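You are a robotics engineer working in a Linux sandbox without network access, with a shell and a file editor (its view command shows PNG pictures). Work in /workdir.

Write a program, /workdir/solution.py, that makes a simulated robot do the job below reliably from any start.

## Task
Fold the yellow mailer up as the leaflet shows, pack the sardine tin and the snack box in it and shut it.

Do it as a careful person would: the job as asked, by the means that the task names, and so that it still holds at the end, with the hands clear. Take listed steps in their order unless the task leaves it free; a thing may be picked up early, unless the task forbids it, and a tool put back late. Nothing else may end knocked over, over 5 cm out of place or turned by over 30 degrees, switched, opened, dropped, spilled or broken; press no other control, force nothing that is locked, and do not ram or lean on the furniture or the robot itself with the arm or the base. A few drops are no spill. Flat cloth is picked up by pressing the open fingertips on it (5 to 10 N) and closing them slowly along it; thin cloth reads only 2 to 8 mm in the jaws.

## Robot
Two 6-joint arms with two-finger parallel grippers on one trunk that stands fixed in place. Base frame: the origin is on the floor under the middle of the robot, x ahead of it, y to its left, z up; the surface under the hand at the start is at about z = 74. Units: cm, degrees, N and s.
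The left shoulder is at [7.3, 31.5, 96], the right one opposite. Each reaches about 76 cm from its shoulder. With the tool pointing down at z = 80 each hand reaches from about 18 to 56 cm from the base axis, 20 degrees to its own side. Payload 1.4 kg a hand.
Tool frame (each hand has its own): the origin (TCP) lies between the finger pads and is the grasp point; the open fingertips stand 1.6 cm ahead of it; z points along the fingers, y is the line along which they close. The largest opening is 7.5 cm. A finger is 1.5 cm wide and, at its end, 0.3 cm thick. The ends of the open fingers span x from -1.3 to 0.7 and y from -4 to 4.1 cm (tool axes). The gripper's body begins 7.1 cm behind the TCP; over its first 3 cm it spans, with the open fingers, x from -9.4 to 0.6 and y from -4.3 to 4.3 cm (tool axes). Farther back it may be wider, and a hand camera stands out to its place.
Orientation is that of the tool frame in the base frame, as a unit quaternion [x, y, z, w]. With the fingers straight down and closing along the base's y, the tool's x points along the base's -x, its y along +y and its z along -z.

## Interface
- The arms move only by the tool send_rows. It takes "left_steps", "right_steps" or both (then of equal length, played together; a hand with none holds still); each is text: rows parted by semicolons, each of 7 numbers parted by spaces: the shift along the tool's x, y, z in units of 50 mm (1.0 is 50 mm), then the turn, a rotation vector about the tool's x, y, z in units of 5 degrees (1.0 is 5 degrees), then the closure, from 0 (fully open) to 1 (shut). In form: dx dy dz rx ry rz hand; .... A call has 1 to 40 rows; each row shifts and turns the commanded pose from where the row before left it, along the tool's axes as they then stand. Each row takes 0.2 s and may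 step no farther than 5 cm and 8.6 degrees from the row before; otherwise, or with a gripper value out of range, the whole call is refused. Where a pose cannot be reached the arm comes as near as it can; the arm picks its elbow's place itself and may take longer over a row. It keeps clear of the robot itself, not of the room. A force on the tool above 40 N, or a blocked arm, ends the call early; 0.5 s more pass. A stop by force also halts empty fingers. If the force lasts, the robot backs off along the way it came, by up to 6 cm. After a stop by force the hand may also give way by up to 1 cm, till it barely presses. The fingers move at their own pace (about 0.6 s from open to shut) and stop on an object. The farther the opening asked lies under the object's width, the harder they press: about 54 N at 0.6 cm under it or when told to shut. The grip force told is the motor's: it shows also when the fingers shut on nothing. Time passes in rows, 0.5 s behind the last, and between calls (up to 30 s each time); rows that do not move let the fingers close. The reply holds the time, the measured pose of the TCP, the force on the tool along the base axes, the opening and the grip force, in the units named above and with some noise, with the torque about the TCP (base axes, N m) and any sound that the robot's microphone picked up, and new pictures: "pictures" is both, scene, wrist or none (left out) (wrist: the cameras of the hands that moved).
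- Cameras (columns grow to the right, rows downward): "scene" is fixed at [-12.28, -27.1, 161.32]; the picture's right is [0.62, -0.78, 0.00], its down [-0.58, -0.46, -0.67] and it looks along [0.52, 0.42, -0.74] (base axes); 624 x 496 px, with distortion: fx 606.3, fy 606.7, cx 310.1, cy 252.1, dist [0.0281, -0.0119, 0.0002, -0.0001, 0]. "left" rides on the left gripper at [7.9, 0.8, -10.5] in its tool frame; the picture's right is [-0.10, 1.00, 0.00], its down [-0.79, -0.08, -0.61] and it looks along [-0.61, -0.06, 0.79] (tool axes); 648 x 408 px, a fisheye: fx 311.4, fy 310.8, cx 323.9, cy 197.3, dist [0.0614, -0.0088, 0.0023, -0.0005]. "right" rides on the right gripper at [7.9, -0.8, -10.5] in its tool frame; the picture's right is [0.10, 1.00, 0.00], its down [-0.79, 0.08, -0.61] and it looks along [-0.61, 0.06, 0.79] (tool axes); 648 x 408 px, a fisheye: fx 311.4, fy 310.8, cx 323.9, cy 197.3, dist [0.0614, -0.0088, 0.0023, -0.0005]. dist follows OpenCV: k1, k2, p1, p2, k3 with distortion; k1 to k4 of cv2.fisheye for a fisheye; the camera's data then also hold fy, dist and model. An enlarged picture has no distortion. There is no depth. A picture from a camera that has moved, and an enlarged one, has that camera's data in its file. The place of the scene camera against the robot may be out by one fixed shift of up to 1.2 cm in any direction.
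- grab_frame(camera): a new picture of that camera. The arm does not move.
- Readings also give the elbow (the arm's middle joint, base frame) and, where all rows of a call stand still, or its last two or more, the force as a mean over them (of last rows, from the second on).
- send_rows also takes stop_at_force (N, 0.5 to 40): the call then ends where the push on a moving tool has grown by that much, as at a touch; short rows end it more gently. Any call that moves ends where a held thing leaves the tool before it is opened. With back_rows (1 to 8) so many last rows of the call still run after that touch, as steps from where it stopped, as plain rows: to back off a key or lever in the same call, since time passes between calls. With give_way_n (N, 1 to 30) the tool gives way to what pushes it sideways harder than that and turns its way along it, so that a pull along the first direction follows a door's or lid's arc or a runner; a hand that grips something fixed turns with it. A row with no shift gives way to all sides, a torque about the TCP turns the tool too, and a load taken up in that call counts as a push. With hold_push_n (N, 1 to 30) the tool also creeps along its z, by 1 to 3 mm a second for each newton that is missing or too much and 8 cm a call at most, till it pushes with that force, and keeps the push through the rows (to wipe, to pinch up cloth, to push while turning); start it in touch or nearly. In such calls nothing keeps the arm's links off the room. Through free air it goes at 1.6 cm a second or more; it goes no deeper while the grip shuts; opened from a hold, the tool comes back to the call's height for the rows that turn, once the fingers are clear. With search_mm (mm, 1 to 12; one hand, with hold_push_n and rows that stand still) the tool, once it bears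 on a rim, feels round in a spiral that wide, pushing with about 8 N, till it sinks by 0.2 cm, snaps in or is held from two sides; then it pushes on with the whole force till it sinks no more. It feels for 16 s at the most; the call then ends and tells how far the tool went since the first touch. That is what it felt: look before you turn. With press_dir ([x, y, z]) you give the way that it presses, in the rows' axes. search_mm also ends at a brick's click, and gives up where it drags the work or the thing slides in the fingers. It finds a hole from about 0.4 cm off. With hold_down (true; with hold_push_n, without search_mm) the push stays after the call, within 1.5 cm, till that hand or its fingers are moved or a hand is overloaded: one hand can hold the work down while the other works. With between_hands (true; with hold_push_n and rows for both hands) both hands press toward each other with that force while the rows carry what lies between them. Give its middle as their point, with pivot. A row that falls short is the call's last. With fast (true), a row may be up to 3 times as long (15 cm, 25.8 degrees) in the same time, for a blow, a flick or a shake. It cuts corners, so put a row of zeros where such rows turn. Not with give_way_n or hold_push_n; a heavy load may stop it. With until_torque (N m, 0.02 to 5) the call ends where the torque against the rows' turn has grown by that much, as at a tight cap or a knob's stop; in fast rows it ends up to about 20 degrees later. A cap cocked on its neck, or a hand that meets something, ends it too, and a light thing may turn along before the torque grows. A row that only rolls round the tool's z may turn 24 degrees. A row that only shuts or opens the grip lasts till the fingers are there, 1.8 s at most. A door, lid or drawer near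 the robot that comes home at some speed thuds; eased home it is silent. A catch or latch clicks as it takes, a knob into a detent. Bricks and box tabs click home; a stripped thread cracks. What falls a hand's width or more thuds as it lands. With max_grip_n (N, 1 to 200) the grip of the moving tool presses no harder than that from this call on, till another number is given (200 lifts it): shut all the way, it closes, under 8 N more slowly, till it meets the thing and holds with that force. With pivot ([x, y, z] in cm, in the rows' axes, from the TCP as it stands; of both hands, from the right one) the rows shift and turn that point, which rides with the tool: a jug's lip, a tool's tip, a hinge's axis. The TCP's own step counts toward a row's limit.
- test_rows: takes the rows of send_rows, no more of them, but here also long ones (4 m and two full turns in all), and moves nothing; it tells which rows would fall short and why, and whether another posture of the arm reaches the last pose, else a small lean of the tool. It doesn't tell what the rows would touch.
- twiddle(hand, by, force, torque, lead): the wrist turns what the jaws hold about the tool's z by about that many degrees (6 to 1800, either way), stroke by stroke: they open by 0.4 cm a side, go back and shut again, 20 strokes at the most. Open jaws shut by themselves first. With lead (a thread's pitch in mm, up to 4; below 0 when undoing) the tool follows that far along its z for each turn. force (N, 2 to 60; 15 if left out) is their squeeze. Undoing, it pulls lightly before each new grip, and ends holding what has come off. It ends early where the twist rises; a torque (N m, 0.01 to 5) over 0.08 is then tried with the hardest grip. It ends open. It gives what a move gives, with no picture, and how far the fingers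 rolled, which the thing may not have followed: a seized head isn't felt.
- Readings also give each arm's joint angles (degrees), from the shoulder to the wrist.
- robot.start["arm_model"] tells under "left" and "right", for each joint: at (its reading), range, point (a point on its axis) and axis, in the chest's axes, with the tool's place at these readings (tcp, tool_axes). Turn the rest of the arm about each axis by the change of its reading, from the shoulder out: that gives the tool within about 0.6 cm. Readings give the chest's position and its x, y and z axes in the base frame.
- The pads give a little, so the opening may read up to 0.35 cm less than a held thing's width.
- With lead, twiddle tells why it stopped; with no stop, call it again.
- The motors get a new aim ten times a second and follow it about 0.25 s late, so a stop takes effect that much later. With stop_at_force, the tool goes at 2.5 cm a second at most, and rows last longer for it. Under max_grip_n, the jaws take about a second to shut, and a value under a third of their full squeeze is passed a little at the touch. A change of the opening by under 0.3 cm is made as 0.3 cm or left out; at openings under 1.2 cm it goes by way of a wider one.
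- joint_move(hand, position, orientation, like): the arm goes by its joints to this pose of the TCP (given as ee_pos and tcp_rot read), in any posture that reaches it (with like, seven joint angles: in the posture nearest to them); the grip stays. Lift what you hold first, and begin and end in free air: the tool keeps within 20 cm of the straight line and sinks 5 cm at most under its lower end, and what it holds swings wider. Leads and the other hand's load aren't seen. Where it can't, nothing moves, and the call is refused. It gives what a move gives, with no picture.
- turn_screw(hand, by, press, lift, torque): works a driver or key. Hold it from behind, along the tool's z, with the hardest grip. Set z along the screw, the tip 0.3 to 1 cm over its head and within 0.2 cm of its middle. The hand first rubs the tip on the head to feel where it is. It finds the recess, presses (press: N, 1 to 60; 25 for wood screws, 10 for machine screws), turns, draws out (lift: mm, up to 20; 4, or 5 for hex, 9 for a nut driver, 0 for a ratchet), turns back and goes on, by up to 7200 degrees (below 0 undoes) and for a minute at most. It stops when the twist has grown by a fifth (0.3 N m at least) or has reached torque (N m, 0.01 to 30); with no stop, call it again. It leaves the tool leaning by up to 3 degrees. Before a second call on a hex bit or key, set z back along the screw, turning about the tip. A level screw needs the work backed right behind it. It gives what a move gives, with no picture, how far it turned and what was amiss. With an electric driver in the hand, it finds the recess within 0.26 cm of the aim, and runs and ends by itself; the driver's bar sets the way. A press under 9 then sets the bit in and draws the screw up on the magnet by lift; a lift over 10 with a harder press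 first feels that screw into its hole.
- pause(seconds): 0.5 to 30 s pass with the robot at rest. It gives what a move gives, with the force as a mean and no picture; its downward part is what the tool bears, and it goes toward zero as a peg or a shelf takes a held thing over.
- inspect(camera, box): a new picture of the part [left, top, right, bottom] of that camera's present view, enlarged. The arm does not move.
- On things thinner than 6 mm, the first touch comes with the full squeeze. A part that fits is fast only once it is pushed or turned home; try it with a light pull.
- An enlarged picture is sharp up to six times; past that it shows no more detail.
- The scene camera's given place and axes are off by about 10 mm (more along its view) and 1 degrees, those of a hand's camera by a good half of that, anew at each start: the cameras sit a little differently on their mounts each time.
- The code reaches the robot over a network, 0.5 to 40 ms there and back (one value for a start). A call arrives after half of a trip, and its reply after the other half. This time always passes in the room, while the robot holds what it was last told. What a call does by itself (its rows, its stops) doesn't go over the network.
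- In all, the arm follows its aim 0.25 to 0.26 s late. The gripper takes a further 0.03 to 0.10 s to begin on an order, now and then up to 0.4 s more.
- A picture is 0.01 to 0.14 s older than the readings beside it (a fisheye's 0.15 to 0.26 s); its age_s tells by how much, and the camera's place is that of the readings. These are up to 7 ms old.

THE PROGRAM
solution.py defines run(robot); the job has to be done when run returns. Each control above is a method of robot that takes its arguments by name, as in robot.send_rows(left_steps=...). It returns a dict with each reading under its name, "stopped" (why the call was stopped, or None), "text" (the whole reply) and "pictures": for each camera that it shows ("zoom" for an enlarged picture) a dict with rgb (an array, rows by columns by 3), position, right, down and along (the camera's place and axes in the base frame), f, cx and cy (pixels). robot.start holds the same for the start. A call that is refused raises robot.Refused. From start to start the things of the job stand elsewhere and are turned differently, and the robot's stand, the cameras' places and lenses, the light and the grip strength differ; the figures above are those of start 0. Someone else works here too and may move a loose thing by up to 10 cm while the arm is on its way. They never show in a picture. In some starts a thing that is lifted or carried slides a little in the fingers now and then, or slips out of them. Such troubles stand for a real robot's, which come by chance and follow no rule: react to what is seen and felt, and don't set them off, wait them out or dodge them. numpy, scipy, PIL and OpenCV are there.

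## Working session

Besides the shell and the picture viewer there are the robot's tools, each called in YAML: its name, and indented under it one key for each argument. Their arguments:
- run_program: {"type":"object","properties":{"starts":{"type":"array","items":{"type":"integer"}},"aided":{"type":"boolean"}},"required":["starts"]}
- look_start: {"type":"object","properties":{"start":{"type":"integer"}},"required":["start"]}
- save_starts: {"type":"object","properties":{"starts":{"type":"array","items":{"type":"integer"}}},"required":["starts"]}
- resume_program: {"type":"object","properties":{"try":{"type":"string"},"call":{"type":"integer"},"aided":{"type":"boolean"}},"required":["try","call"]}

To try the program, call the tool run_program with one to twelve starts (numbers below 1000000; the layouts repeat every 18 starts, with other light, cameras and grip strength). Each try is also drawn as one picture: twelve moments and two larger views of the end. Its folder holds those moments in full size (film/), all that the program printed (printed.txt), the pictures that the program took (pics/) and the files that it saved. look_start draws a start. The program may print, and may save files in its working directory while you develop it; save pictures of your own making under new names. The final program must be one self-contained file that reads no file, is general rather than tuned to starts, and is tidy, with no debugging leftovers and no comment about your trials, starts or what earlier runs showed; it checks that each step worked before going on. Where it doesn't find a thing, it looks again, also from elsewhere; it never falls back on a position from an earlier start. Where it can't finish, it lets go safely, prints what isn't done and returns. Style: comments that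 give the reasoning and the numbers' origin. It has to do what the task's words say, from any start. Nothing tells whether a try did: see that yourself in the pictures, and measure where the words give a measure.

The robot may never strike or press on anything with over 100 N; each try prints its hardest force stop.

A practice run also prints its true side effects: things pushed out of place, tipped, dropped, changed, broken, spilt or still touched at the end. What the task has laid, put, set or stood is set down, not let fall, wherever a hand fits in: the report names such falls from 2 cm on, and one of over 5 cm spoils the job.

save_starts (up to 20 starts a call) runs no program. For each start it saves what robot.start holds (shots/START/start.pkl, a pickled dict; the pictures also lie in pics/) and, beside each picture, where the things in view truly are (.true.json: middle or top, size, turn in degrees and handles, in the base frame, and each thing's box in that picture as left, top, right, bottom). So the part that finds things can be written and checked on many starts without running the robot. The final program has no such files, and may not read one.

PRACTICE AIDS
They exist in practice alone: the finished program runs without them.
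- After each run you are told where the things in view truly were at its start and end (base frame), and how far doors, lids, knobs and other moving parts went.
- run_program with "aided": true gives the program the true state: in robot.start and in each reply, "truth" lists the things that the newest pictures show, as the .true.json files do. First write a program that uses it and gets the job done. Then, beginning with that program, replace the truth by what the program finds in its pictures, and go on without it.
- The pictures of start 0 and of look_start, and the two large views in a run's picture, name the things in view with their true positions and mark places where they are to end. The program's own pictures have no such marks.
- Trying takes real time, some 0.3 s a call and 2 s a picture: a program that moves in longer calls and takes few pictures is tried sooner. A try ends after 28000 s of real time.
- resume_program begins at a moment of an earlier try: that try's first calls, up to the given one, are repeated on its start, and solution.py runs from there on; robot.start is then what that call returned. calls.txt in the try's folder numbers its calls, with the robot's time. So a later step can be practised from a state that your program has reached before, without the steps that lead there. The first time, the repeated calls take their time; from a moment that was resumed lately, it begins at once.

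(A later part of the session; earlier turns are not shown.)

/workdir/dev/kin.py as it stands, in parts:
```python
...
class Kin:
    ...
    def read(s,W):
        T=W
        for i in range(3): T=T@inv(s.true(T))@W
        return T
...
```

View /workdir/runs/118_start159/film.png

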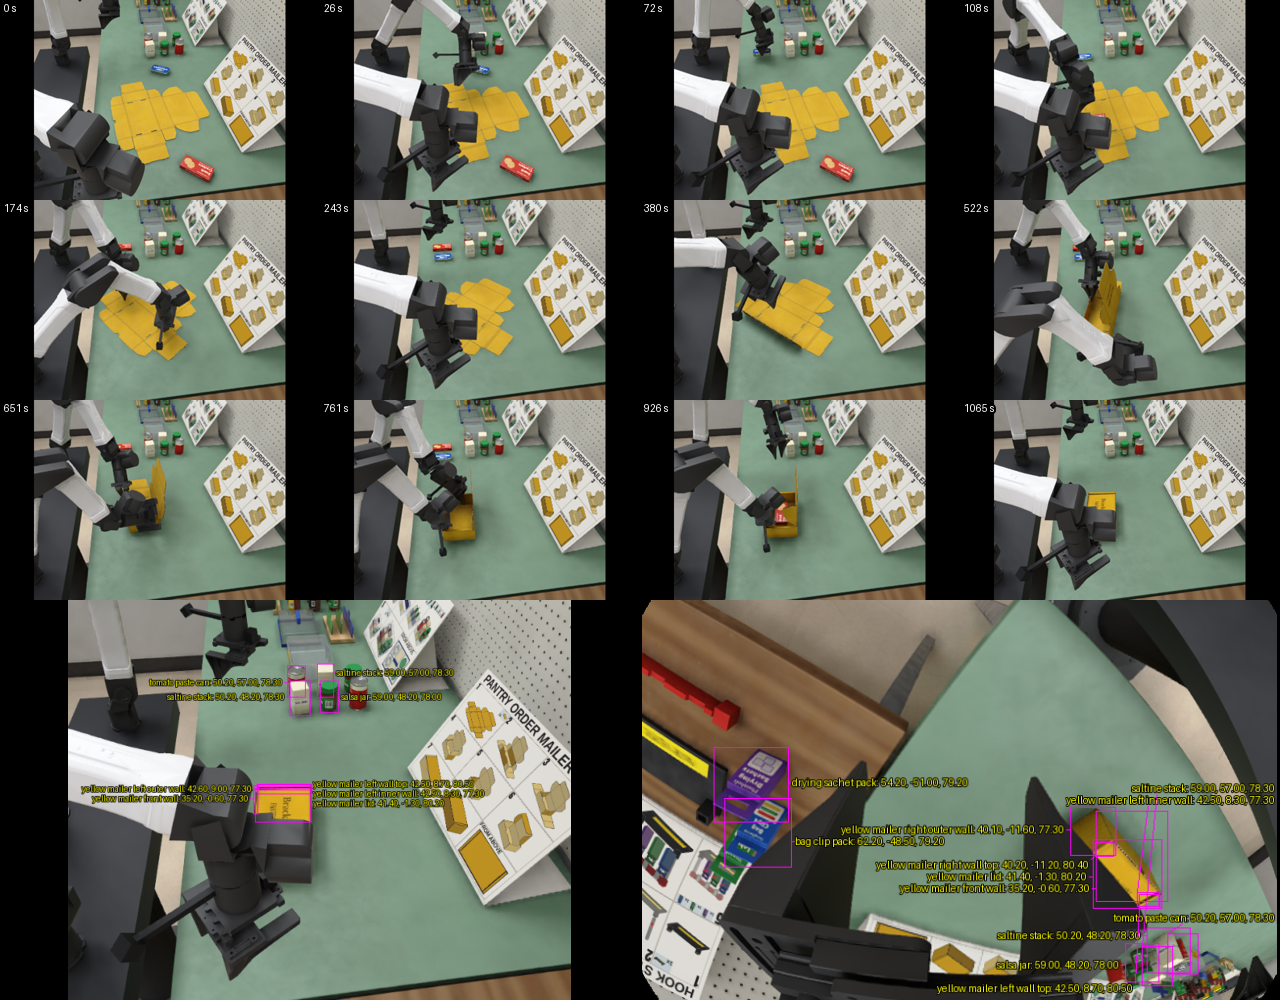

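```bash
cd /workdir && ls runs/118_start159 runs/118_start159/film && ls runs/118_start159/pics | grep png | tail -22 && cat dev/mont.py && tail -5 runs/118_start159/calls.txt | cut -c1-200
```

```text
runs/118_start159:
calls.txt
film
film.png
pics
printed.txt
solution.py

runs/118_start159/film:
00_0s.png
01_26s.png
02_72s.png
03_108s.png
04_174s.png
05_243s.png
06_380s.png
07_522s.png
08_651s.png
09_761s.png
10_926s.png
11_1065s.png
563_left.png
566_left.png
569_left.png
570_scene.png
573_left.png
576_left.png
579_left.png
598_left.png
601_left.png
606_left.png
609_left.png
627_left.png
630_left.png
643_right.png
667_left.png
671_right.png
686_left.png
706_right.png
715_left.png
729_left.png
760_left.png
772_left.png
#!/usr/bin/env python3
import sys,cv2,numpy as np,os
# mont.py out cols width files...
out,cols,w=sys.argv[1],int(sys.argv[2]),int(sys.argv[3])
ims=[]
for f in sys.argv[4:]:
    im=cv2.imread(f); s=w/im.shape[1]
    im=cv2.resize(im,None,fx=s,fy=s,interpolation=cv2.INTER_AREA if s<1 else cv2.INTER_CUBIC)
    cv2.putText(im,os.path.basename(f)[:-4],(4,14),0,0.45,(255,0,255),1)
    ims.append(im)
rows=[]
for i in range(0,len(ims),cols):
    r=ims[i:i+cols]; h=max(x.shape[0] for x in r)
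    row=np.zeros((h,w*cols,3),np.uint8)
    for j,x in enumerate(r): row[:x.shape[0],j*w:j*w+min(w,x.shape[1])]=x[:,:w]
    rows.append(row)
cv2.imwrite(out,np.vstack(rows))
714 1057.2 s grab_frame
715 1059.5 s send_rows
716 1060.4 s send_rows
717 1063.2 s send_rows
718 1064.9 s send_rows
```

```bash
cd /workdir && cat > /tmp/chk.py <<'EOF'
import cv2, numpy as np, glob, sys, os, re
run=sys.argv[1]; starts=[int(s) for s in sys.argv[2:]]
rows=[]
for s in starts:
    d=f'runs/{run}_start{s}/pics'
    fs=sorted(glob.glob(d+'/*.png'), key=lambda f:int(os.path.basename(f).split('_')[0]))
    fs=[f for f in fs if 'scene' not in f][-26:]
    def score(f,col):
        im=cv2.imread(f); h,sv,v=np.moveaxis(cv2.cvtColor(im,cv2.COLOR_BGR2HSV).astype(int),-1,0)
        y=((h>15)&(h<34)&(sv>140)).astype(np.uint8)
        n,l,st,_=cv2.connectedComponentsWithStats(y)
        if n<2: return 0
        k=1+st[1:,4].argmax()
        hull=np.zeros_like(y); cv2.fillConvexPoly(hull,cv2.convexHull(np.argwhere(l==k)[:,::-1].astype(np.int32)),1)
        m=((h>100)&(h<120)&(sv>90)&(v>60)) if col=='b' else (((h<6)|(h>170))&(sv>90)&(v>30))
        return (m&(hull>0)).sum()
    lf=[f for f in fs if 'left' in f]
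    tin=next((f for f in lf if score(f,'b')>500),lf[0])
    sn=next((f for f in lf if int(os.path.basename(f).split('_')[0])>int(os.path.basename(tin).split('_')[0]) and score(f,'r')>800),lf[0])
    row=[]
    for f in (tin,sn,fs[-1]):
        im=cv2.imread(f)[40:340,150:500]; im=cv2.resize(im,None,fx=0.68,fy=0.68,interpolation=cv2.INTER_AREA)
        cv2.putText(im,f'{s} '+os.path.basename(f)[:-4],(4,14),0,0.45,(255,0,255),1); row.append(im)
    rows.append(np.hstack(row))
if len(rows)%2: rows.append(np.zeros_like(rows[0]))
cv2.imwrite('/tmp/v.png',np.vstack([np.hstack(rows[i:i+2]) for i in range(0,len(rows),2)]))
EOF
python3 /tmp/chk.py 118 153 154 155 156 157 158 159 160 161 162 163 164; for s in 153 154 155 156 157 158 159 160 161 162 163 164; do cmp runs/118_start$s/solution.py solution.py; done
```

```text
(no output)
```

View /tmp/v.png

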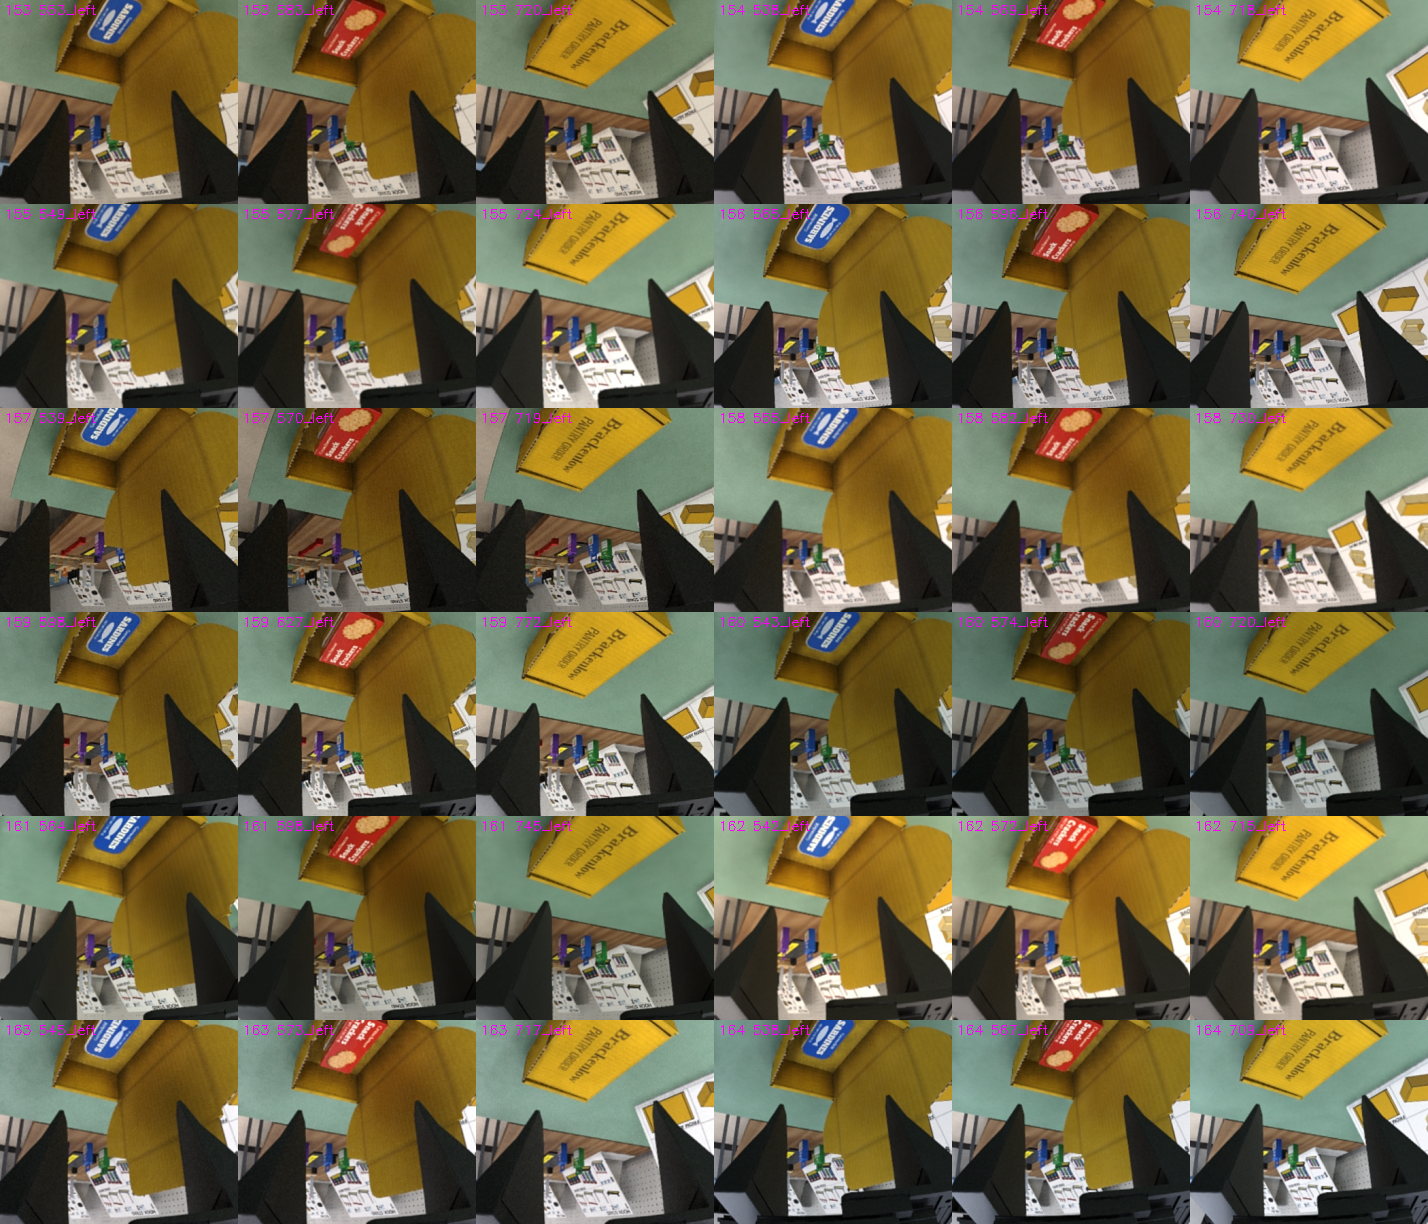

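```bash
cd /workdir && ls runs/118_start156/pics | grep png | head -34 | tr '\n' ' '; echo; cd runs/118_start156/pics && python3 /workdir/dev/mont.py /tmp/v.png 6 260 $(ls *.png | sort -n | head -30)
```

```text
000_left.png 000_right.png 000_scene.png 001_scene.png 003_left.png 005_right.png 010_left.png 015_right.png 017_scene.png 020_left.png 024_left.png 028_left.png 031_left.png 036_right.png 040_right.png 044_right.png 047_right.png 050_scene.png 052_left.png 054_right.png 058_left.png 062_right.png 065_scene.png 068_left.png 072_left.png 076_left.png 079_left.png 084_right.png 088_right.png 092_right.png 095_right.png 102_left.png 105_left.png 129_right.png 
```

View /tmp/v.png

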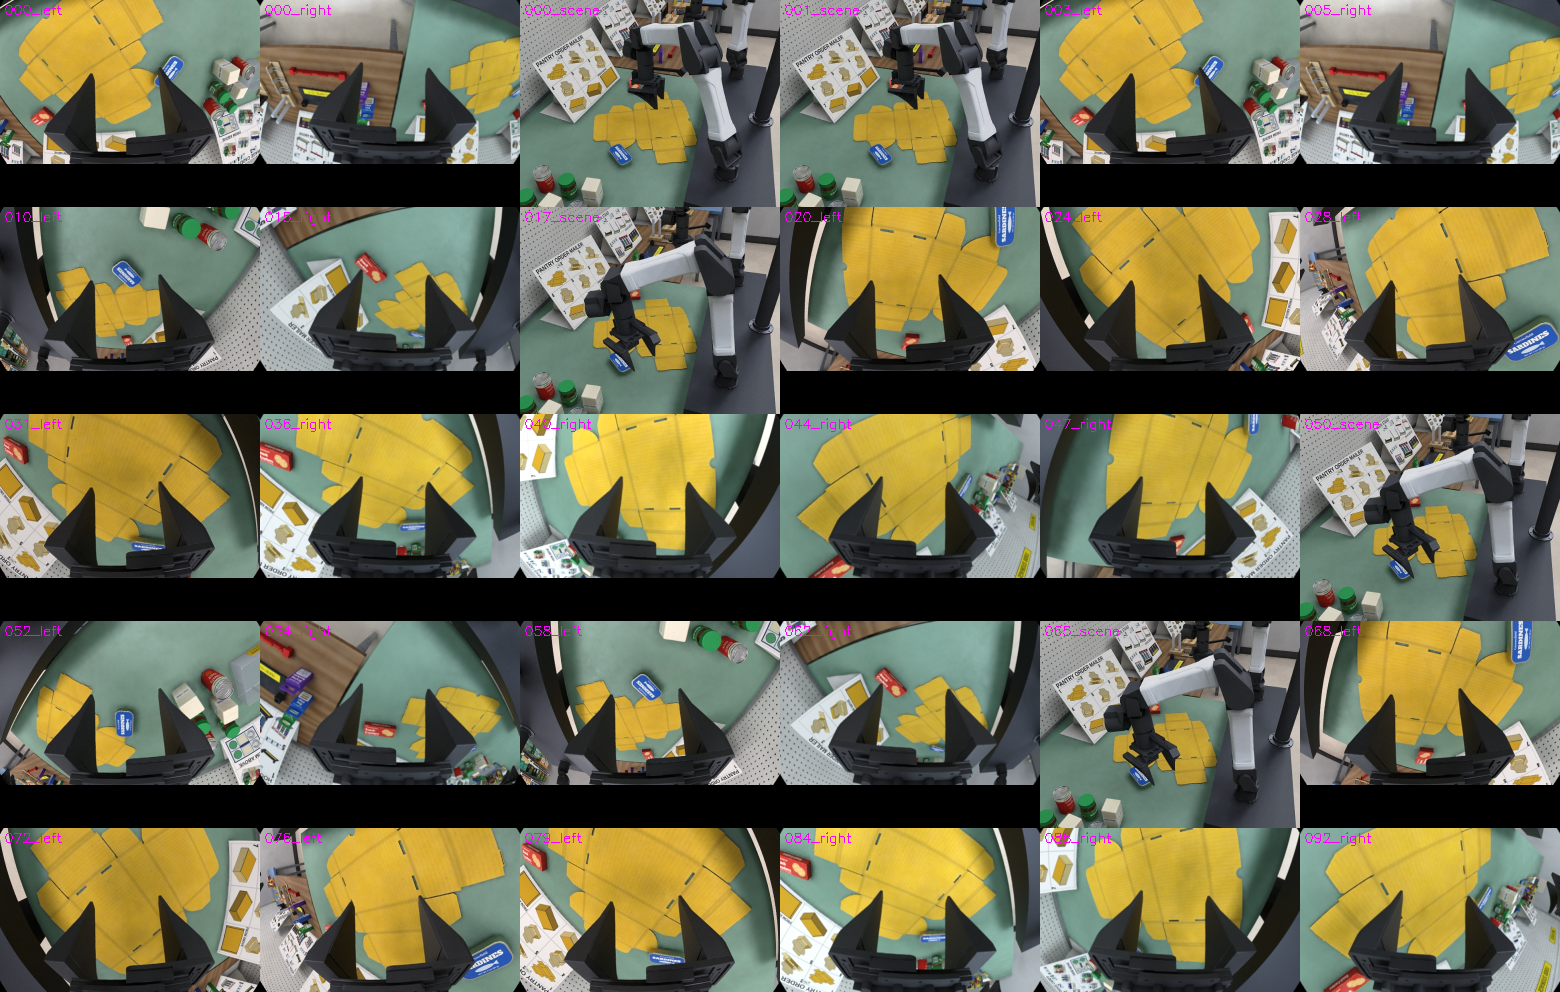

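```bash
cd /workdir && ls runs/118_start159/pics | grep png | sort -n | tr '\n' ' '; echo; grep -n "pause\|grab_frame\|joint_move" runs/118_start159/calls.txt | awk -F: '{print $2}' | awk '$2>330 && $2<660' | tr '\n' ';'
```

```text
000_left.png 000_right.png 000_scene.png 001_scene.png 003_left.png 005_right.png 010_left.png 015_right.png 017_scene.png 020_left.png 024_left.png 028_left.png 031_left.png 036_right.png 040_right.png 044_right.png 047_right.png 054_left.png 057_left.png 082_right.png 085_right.png 106_left.png 109_left.png 129_right.png 151_right.png 170_right.png 174_left.png 178_left.png 181_left.png 184_left.png 188_left.png 191_left.png 195_right.png 199_right.png 202_right.png 205_right.png 209_right.png 212_right.png 216_right.png 235_right.png 253_right.png 271_right.png 286_right.png 291_right.png 313_right.png 330_right.png 343_right.png 358_right.png 366_right.png 383_right.png 386_right.png 395_right.png 411_right.png 419_right.png 436_right.png 479_right.png 493_left.png 510_left.png 556_left.png 560_left.png 563_left.png 566_left.png 569_left.png 570_scene.png 573_left.png 576_left.png 579_left.png 598_left.png 601_left.png 606_left.png 609_left.png 627_left.png 630_left.png 643_right.png 667_left.png 671_right.png 686_left.png 706_right.png 715_left.png 729_left.png 760_left.png 772_left.png 
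227 332.8 s pause;233 342.4 s grab_frame;241 365.4 s pause;247 375.0 s grab_frame;251 380.2 s grab_frame;272 409.1 s grab_frame;288 431.3 s grab_frame;300 445.6 s grab_frame;305 463.4 s pause;314 474.1 s grab_frame;322 481.4 s grab_frame;328 515.6 s pause;337 528.6 s grab_frame;340 532.8 s grab_frame;349 542.1 s grab_frame;354 573.4 s pause;363 585.8 s grab_frame;371 593.2 s grab_frame;387 625.9 s grab_frame;391 638.5 s pause;
```

```bash
cd /workdir/runs/118_start159/pics && python3 /workdir/dev/mont.py /tmp/v.png 3 480 343_right.png 358_right.png 366_right.png 383_right.png 386_right.png 395_right.png 411_right.png 419_right.png 436_right.png
```

```text
(no output)
```

View /tmp/v.png

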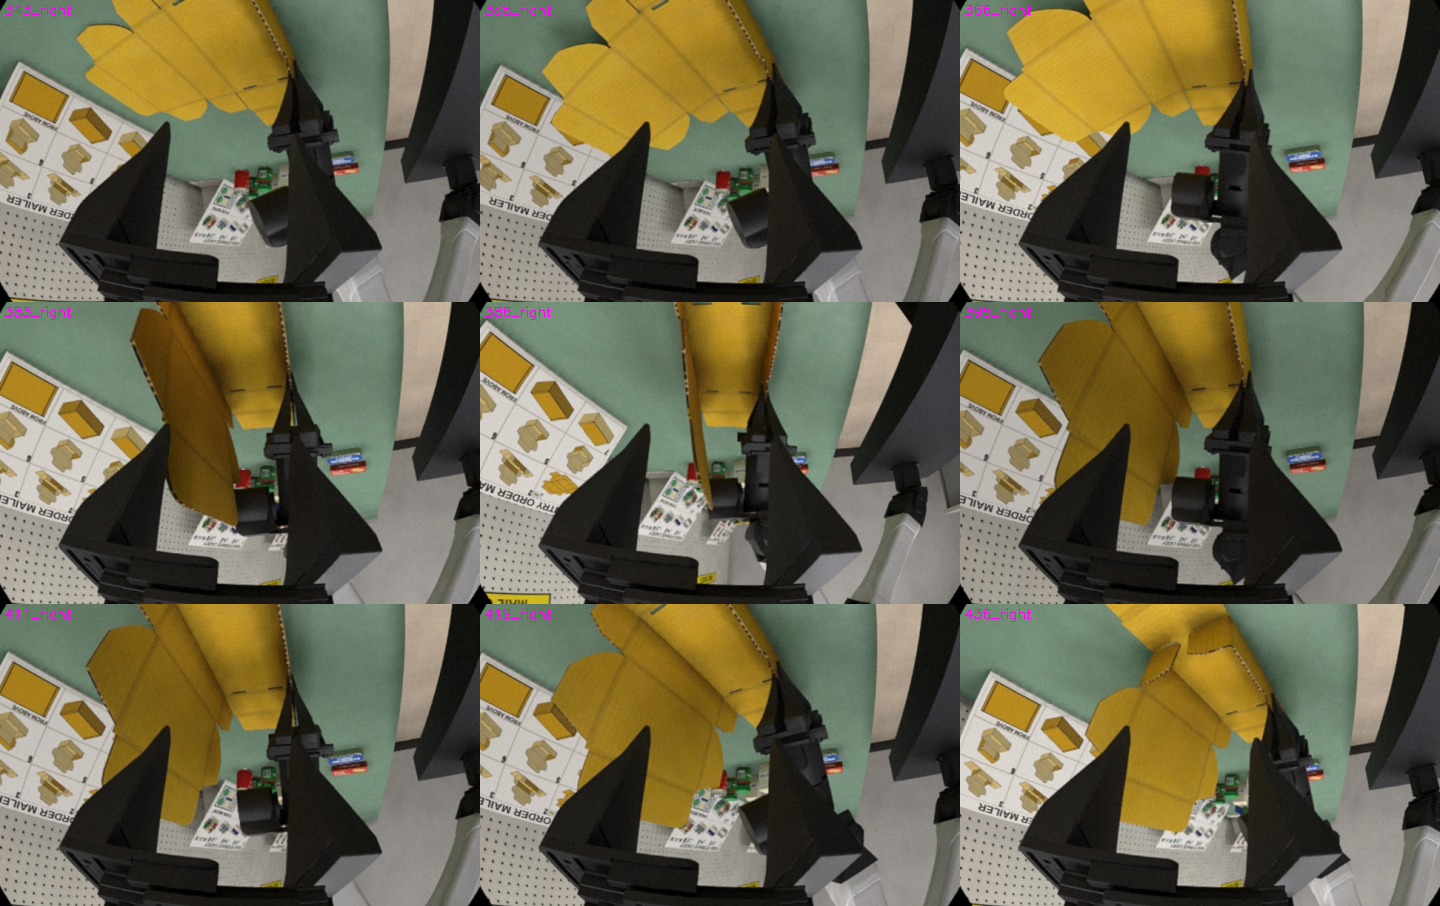

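```bash
cd /workdir && python3 - <<'EOF'
import ast,re,collections
src=open('solution.py').read()
t=ast.parse(src)
names=collections.Counter(re.findall(r'[A-Za-z_]\w*',src))
for n in ast.walk(t):
    if isinstance(n,(ast.FunctionDef,ast.ClassDef)) and names[n.name]<2: print('unused def',n.name)
    if isinstance(n,ast.Name) and isinstance(n.ctx,ast.Store) and names[n.id]<2: print('unused name',n.id,n.lineno)
    if isinstance(n,ast.Attribute) and isinstance(n.ctx,ast.Store) and names[n.attr]<2: print('unused attr',n.attr,n.lineno)
    if isinstance(n,ast.FunctionDef):
        used={m.id for m in ast.walk(n) if isinstance(m,ast.Name)}
        for a in n.args.args:
            if a.arg not in used and a.arg!='self': print('unused arg',n.name,a.arg)
L=[len(l) for l in src.split('\n')]
print([sum(x>k for x in L) for k in (110,120,125,130,135)])
for i,l in enumerate(src.split('\n'),1):
    if len(l)>128: print(i,len(l),l[:200])
EOF
grep -n "# DEV" src/*.py; cat dev/ed.py
```

```text
unused name RIM 355
[134, 47, 28, 12, 7]
290 131                 return self.move({arm: ways[min(leg, len(ways) - 1):] for arm, ways in plan.items()}, step, turn, still, **options)
309 139             self.call("joint_move", hand=arm.name, position=arm.command[:3, 3].tolist(), like=list(self.reply[arm.name + "_joint angles"]),
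528 140     The colour may be full or, as under glare, faint. Upright sides have under 0.6 of a top's light, which parts it from a can beside it."""
546 135         if sides and item.coloured_sides:           # the top is where the outline, laid on the top's and on the foot's level, overlaps
592 130     """For each frame, the number of pixels that are yellow outside the mailer's model, or neither yellow nor a hand inside it."""
674 148         around = [view.camera @ pose(R=rot(*turn)) @ inv(view.camera) @ frame for turn in product(range(-12, 13, 4), range(-12, 13, 4), (-6, 0, 6))]
686 132         blobs = cv2.connectedComponents((patch < (np.percentile(patch[-240:], 8) + np.median(patch[:450])) / 2).astype(np.uint8))[1]
832 129 SIDE_CATCH = [(22, 3.8, 52, 7.5, 0, 0), (10.5, 3.8, 52, 7.5, 1.5, 0), (10.5, 3.2, 30, 6, 1.5, 0), (10.5, 2.4, 13, 4.5, 0.5, 1.5),
872 129     lying = way([TUCK_CREASE + 3.3 + back * sind(35), 5.3 + back * cosd(35), CARD / 2], rot(y=90) @ across(55) @ rot(z=180), gap)
904 136     return way(on_tuck(lid, tuck), across(25, -np.degrees(np.arctan2(d[2], d[0]))), length(d), [1.5, 0, -2], finger(length(d), -1, 0.6))
909 137     return way(on_panel("lid", lid_angles(lid), TUCK_CREASE, -3, off), across(25, -47), 7.5, pt=[0.1, 3.75, back]).but(pt=[0.1, 3.75, 0])
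943 142 HAND_CORNERS = np.array([[x, sign * y, z] for x, y, z in ((9.8, 1.5, -10.5), (9.8, 1.5, -13.5), (-9.4, 5, -5), (-9.4, 2, -5), (-4.6, 5, -2.7),
956 131         self.items = [Item("sardine tin", "blue", (9.9, 5.1), 5.6, 25, False), Item("snack box", "red", (11.5, 5.2), 5.2, 9, True)]
966 130         return {arm: [(w if arm.sign > 0 else w.mirrored()).moved(self.box) for w in (ways if isinstance(ways, list) else [ways])]
1415 134         ways = [way([10, 19, 8], slanted(20), 0), backstop().moved(pose([3, 14, 1])), backstop().moved(pose([3, 0, 0.5])), backstop()]
1593 136         cost, arm, turn, lean = min(((self.awkward(arm, [grasp(turn, lean, back) for back in (0, 11)]) + abs(lean - 15) / 30 - arm.sign,
1594 130                                       arm, turn, lean) for arm in self.arms for turn in (0, 180) for lean in (0, 15, 24, 33, 42)),
1693 129             bare, seen = bare + weight * view.from_above(view.green), seen + weight * view.from_above(~(view.dark | view.yellow))
src/p3_vision.py:314:    calibrate.rms = np.sqrt(np.mean(best.fun ** 2))  # DEV
src/p5_job.py:138:        self.fit = fit  # DEV
src/p5_job.py:743:            self.shown = view.at(getattr(view, item.colour) > 0.33, apply(self.box, cells)).sum() / 4  # DEV
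def sub(f,a,b,n=1):
    s=open(f).read();assert s.count(a)>=1,(f,a[:60]);open(f,'w').write(s.replace(a,b,n))
def between(f,a,b,new):
    s=open(f).read();i=s.index(a);j=s.index(b,i) if b else len(s);open(f,'w').write(s[:i]+new+s[j:])
J='/workdir/src/p5_job.py';V='/workdir/src/p3_vision.py';B='/workdir/src/p1_base.py';W='/workdir/src/p4_ways.py'
X='/workdir/src/p2_box.py'
```

```bash
cd /workdir && for f in src/p*.py; do awk -v f=$f '{ if (length($0) > 120) print f":"NR": "$0 }' $f; done; grep -n RIM dev/*.py src/*.py | grep -v TRIM | head
```

```text
src/p1_base.py:287:             if slip and getattr(self, slip[2]).aim.gap > 0:         # half-open jaws only guide the card: the stroke goes on
src/p1_base.py:290:                 return self.move({arm: ways[min(leg, len(ways) - 1):] for arm, ways in plan.items()}, step, turn, still, **options)
src/p1_base.py:309:             self.call("joint_move", hand=arm.name, position=arm.command[:3, 3].tolist(), like=list(self.reply[arm.name + "_joint angles"]),
src/p3_vision.py:69:     return panel_at(apply(inv(frame), np.stack([*np.meshgrid(xs, ys, indexing="ij"), np.zeros((len(xs), len(ys)))], -1))) >= 0
src/p3_vision.py:125:     The colour may be full or, as under glare, faint. Upright sides have under 0.6 of a top's light, which parts it from a can beside it."""
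src/p3_vision.py:135:             if 25 < cv2.contourArea(contour) * 0.15 ** 2 < 200 and (strength[i:i + rows, j:j + columns] > 0.33).mean() > 0.08:
src/p3_vision.py:140:     """The item's frame, with X along it, and how doubtful that is, by its size and distance; None if it doesn't show whole."""
src/p3_vision.py:143:         if sides and item.coloured_sides:           # the top is where the outline, laid on the top's and on the foot's level, overlaps
src/p3_vision.py:155:             around = [[7.2 * np.clip(1.5 * cosd(t), -1, 1), 4 * np.clip(1.5 * sind(t), -1, 1), 2] for t in range(0, 360, 9)]
src/p3_vision.py:157:             off += 5 * (1 - view.at(usual, apply(frame, around)).mean()) + 9 * (length(eye[:2] - [x, y]) > 1.7 * (eye[2] - z))
src/p3_vision.py:189:     """For each frame, the number of pixels that are yellow outside the mailer's model, or neither yellow nor a hand inside it."""
src/p3_vision.py:217:     drop = np.nan_to_num(yellow[:, 6:-10] - yellow[:, 10:-6]) * (yellow[inner] > 35) * (yellow[outer] < 0.35 * yellow[inner])
src/p3_vision.py:256:             J = np.array([((show(x + 0.01 * e, panels, points) - pixels) * normals).sum(1) / 0.01 for e in np.eye(len(x))]).T
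src/p3_vision.py:271:         around = [view.camera @ pose(R=rot(*turn)) @ inv(view.camera) @ frame for turn in product(range(-12, 13, 4), range(-12, 13, 4), (-6, 0, 6))]
src/p3_vision.py:272:         fit = max([fit] + [fit_from(around[i]) for i in np.argsort(mismatches(view, around, {}))[:3]], key=lambda f: f.count)
src/p3_vision.py:283:         blobs = cv2.connectedComponents((patch < (np.percentile(patch[-240:], 8) + np.median(patch[:450])) / 2).astype(np.uint8))[1]
src/p3_vision.py:309:             out += [(fit - FIT_MEAN) / FIT_SPREAD] + [(views[arm][0].project(p, mount) - pixel) / 0.5 for p, pixel in tips[arm]]
src/p4_ways.py:109: SIDE_CATCH = [(22, 3.8, 52, 7.5, 0, 0), (10.5, 3.8, 52, 7.5, 1.5, 0), (10.5, 3.2, 30, 6, 1.5, 0), (10.5, 2.4, 13, 4.5, 0.5, 1.5),
src/p4_ways.py:127: WING_PUSH = [(0, 8, 1.6, 5), (0, 4, 1.6, 5), (20, 4.2, 0.3, 6, 13, 4), (45, 4.1, 0.3, 7, 16, 4), (70, 3.9, 0.3, 7.5, 11, 4),
src/p4_ways.py:149:     lying = way([TUCK_CREASE + 3.3 + back * sind(35), 5.3 + back * cosd(35), CARD / 2], rot(y=90) @ across(55) @ rot(z=180), gap)
src/p4_ways.py:181:     return way(on_tuck(lid, tuck), across(25, -np.degrees(np.arctan2(d[2], d[0]))), length(d), [1.5, 0, -2], finger(length(d), -1, 0.6))
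src/p4_ways.py:186:     return way(on_panel("lid", lid_angles(lid), TUCK_CREASE, -3, off), across(25, -47), 7.5, pt=[0.1, 3.75, back]).but(pt=[0.1, 3.75, 0])
src/p5_job.py:10: LOOKOUTS = {38: 40, 20: 40, 56: 40, 67: 29}         # y: x of a hand that looks over the bench; it sees best 7 cm farther in
src/p5_job.py:11: SLANT = 40, -1, 48          # lying so, the blank's front wall can be tipped up across the left arm's plane, clear of the robot
src/p5_job.py:14: HAND_CORNERS = np.array([[x, sign * y, z] for x, y, z in ((9.8, 1.5, -10.5), (9.8, 1.5, -13.5), (-9.4, 5, -5), (-9.4, 2, -5), (-4.6, 5, -2.7),
src/p5_job.py:27:         self.items = [Item("sardine tin", "blue", (9.9, 5.1), 5.6, 25, False), Item("snack box", "red", (11.5, 5.2), 5.2, 9, True)]
src/p5_job.py:37:         return {arm: [(w if arm.sign > 0 else w.mirrored()).moved(self.box) for w in (ways if isinstance(ways, list) else [ways])]
src/p5_job.py:108:                 ways = [w for w in (self.viewpoint(arm, p + [2, 0, 0], *viewpoint) for p in targets) if arm.margin(w) > 6]
src/p5_job.py:125:         """Fits the mailer's model to the picture; if that fails from how it should be, then from other places and bends."""
src/p5_job.py:194:         """Drags the blank till it lies there, within so many cm and four times as many degrees; the fingers may slip on it."""
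src/p5_job.py:223:         """Till a side is locked, the front wall springs back to 66 degrees or less, though its outline may suggest more."""
src/p5_job.py:276:         """A flat wall can't be got under. So the jaws span it from crease to edge and tip it up, a little more each time."""
src/p5_job.py:302:         """One hand pins the back wall while the other tips the floor up; laid down again, the lid stands off the bench."""
src/p5_job.py:407:         self.angles.update({f"{arm.name} {name}": 90 for name in ("front ear", "back ear", "outer", "top", "inner")}, back=88.5)
src/p5_job.py:452:         """To the least that the jaws can do, as the pads' friction would take up the push. They don't ease from every hold."""
src/p5_job.py:487:         ways = [way([10, 19, 8], slanted(20), 0), backstop().moved(pose([3, 14, 1])), backstop().moved(pose([3, 0, 0.5])), backstop()]
src/p5_job.py:629:         low = corners[(corners[:, 2] < TABLE + 12) & (corners[:, 0] > 30)]           # nearer by, what isn't bench is air
src/p5_job.py:630:         return 10 / margin + (1 - map_coordinates(self.free, [low[:, 0] - MAP_X[0], low[:, 1] - MAP_Y[0]], order=1)).sum()
src/p5_job.py:642:                 choices.append([touch.moved(pose(d)) for d in ([0, 0, 7], [0, 0, 0.7], [0, 0, 0], shift, shift + [0, 0, 7])])
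src/p5_job.py:661:             """Drawn back, the hand also stands off to its camera's side, which brings the item to the picture's middle."""
src/p5_job.py:665:         cost, arm, turn, lean = min(((self.awkward(arm, [grasp(turn, lean, back) for back in (0, 11)]) + abs(lean - 15) / 30 - arm.sign,
src/p5_job.py:666:                                       arm, turn, lean) for arm in self.arms for turn in (0, 180) for lean in (0, 15, 24, 33, 42)),
src/p5_job.py:710:                     self.move({arm: arm.aim.moved(pose([0, 0, TABLE + 0.5 - arm.aim.point[2]]))}, step=0.5, stop_at_force=6)
src/p5_job.py:720:             return self.free[int(x - 7 - MAP_X[0]):int(x + 11 - MAP_X[0]), int(y - 5 - MAP_Y[0]):int(y + 6 - MAP_Y[0])].mean()
src/p5_job.py:766:             bare, seen = bare + weight * view.from_above(view.green), seen + weight * view.from_above(~(view.dark | view.yellow))
src/p5_job.py:771:         self.free = cv2.blur(cv2.morphologyEx(free, cv2.MORPH_OPEN, np.ones((7, 7))), (3, 3))      # narrow gaps don't count
src/p5_job.py:809:                 self.move({arm: here.but(T=pose([0, 0, back / 3]) @ here.T @ pose([0, 0, -back]))}, step=1.5, max_grip_n=200)
dev/sol.py:355:HALF_X, RIM, LID_CREASE, TUCK_CREASE = 6.15, 6.4, 12.44, 24.36
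src/p2_box.py:8:HALF_X, RIM, LID_CREASE, TUCK_CREASE = 6.15, 6.4, 12.44, 24.36
```

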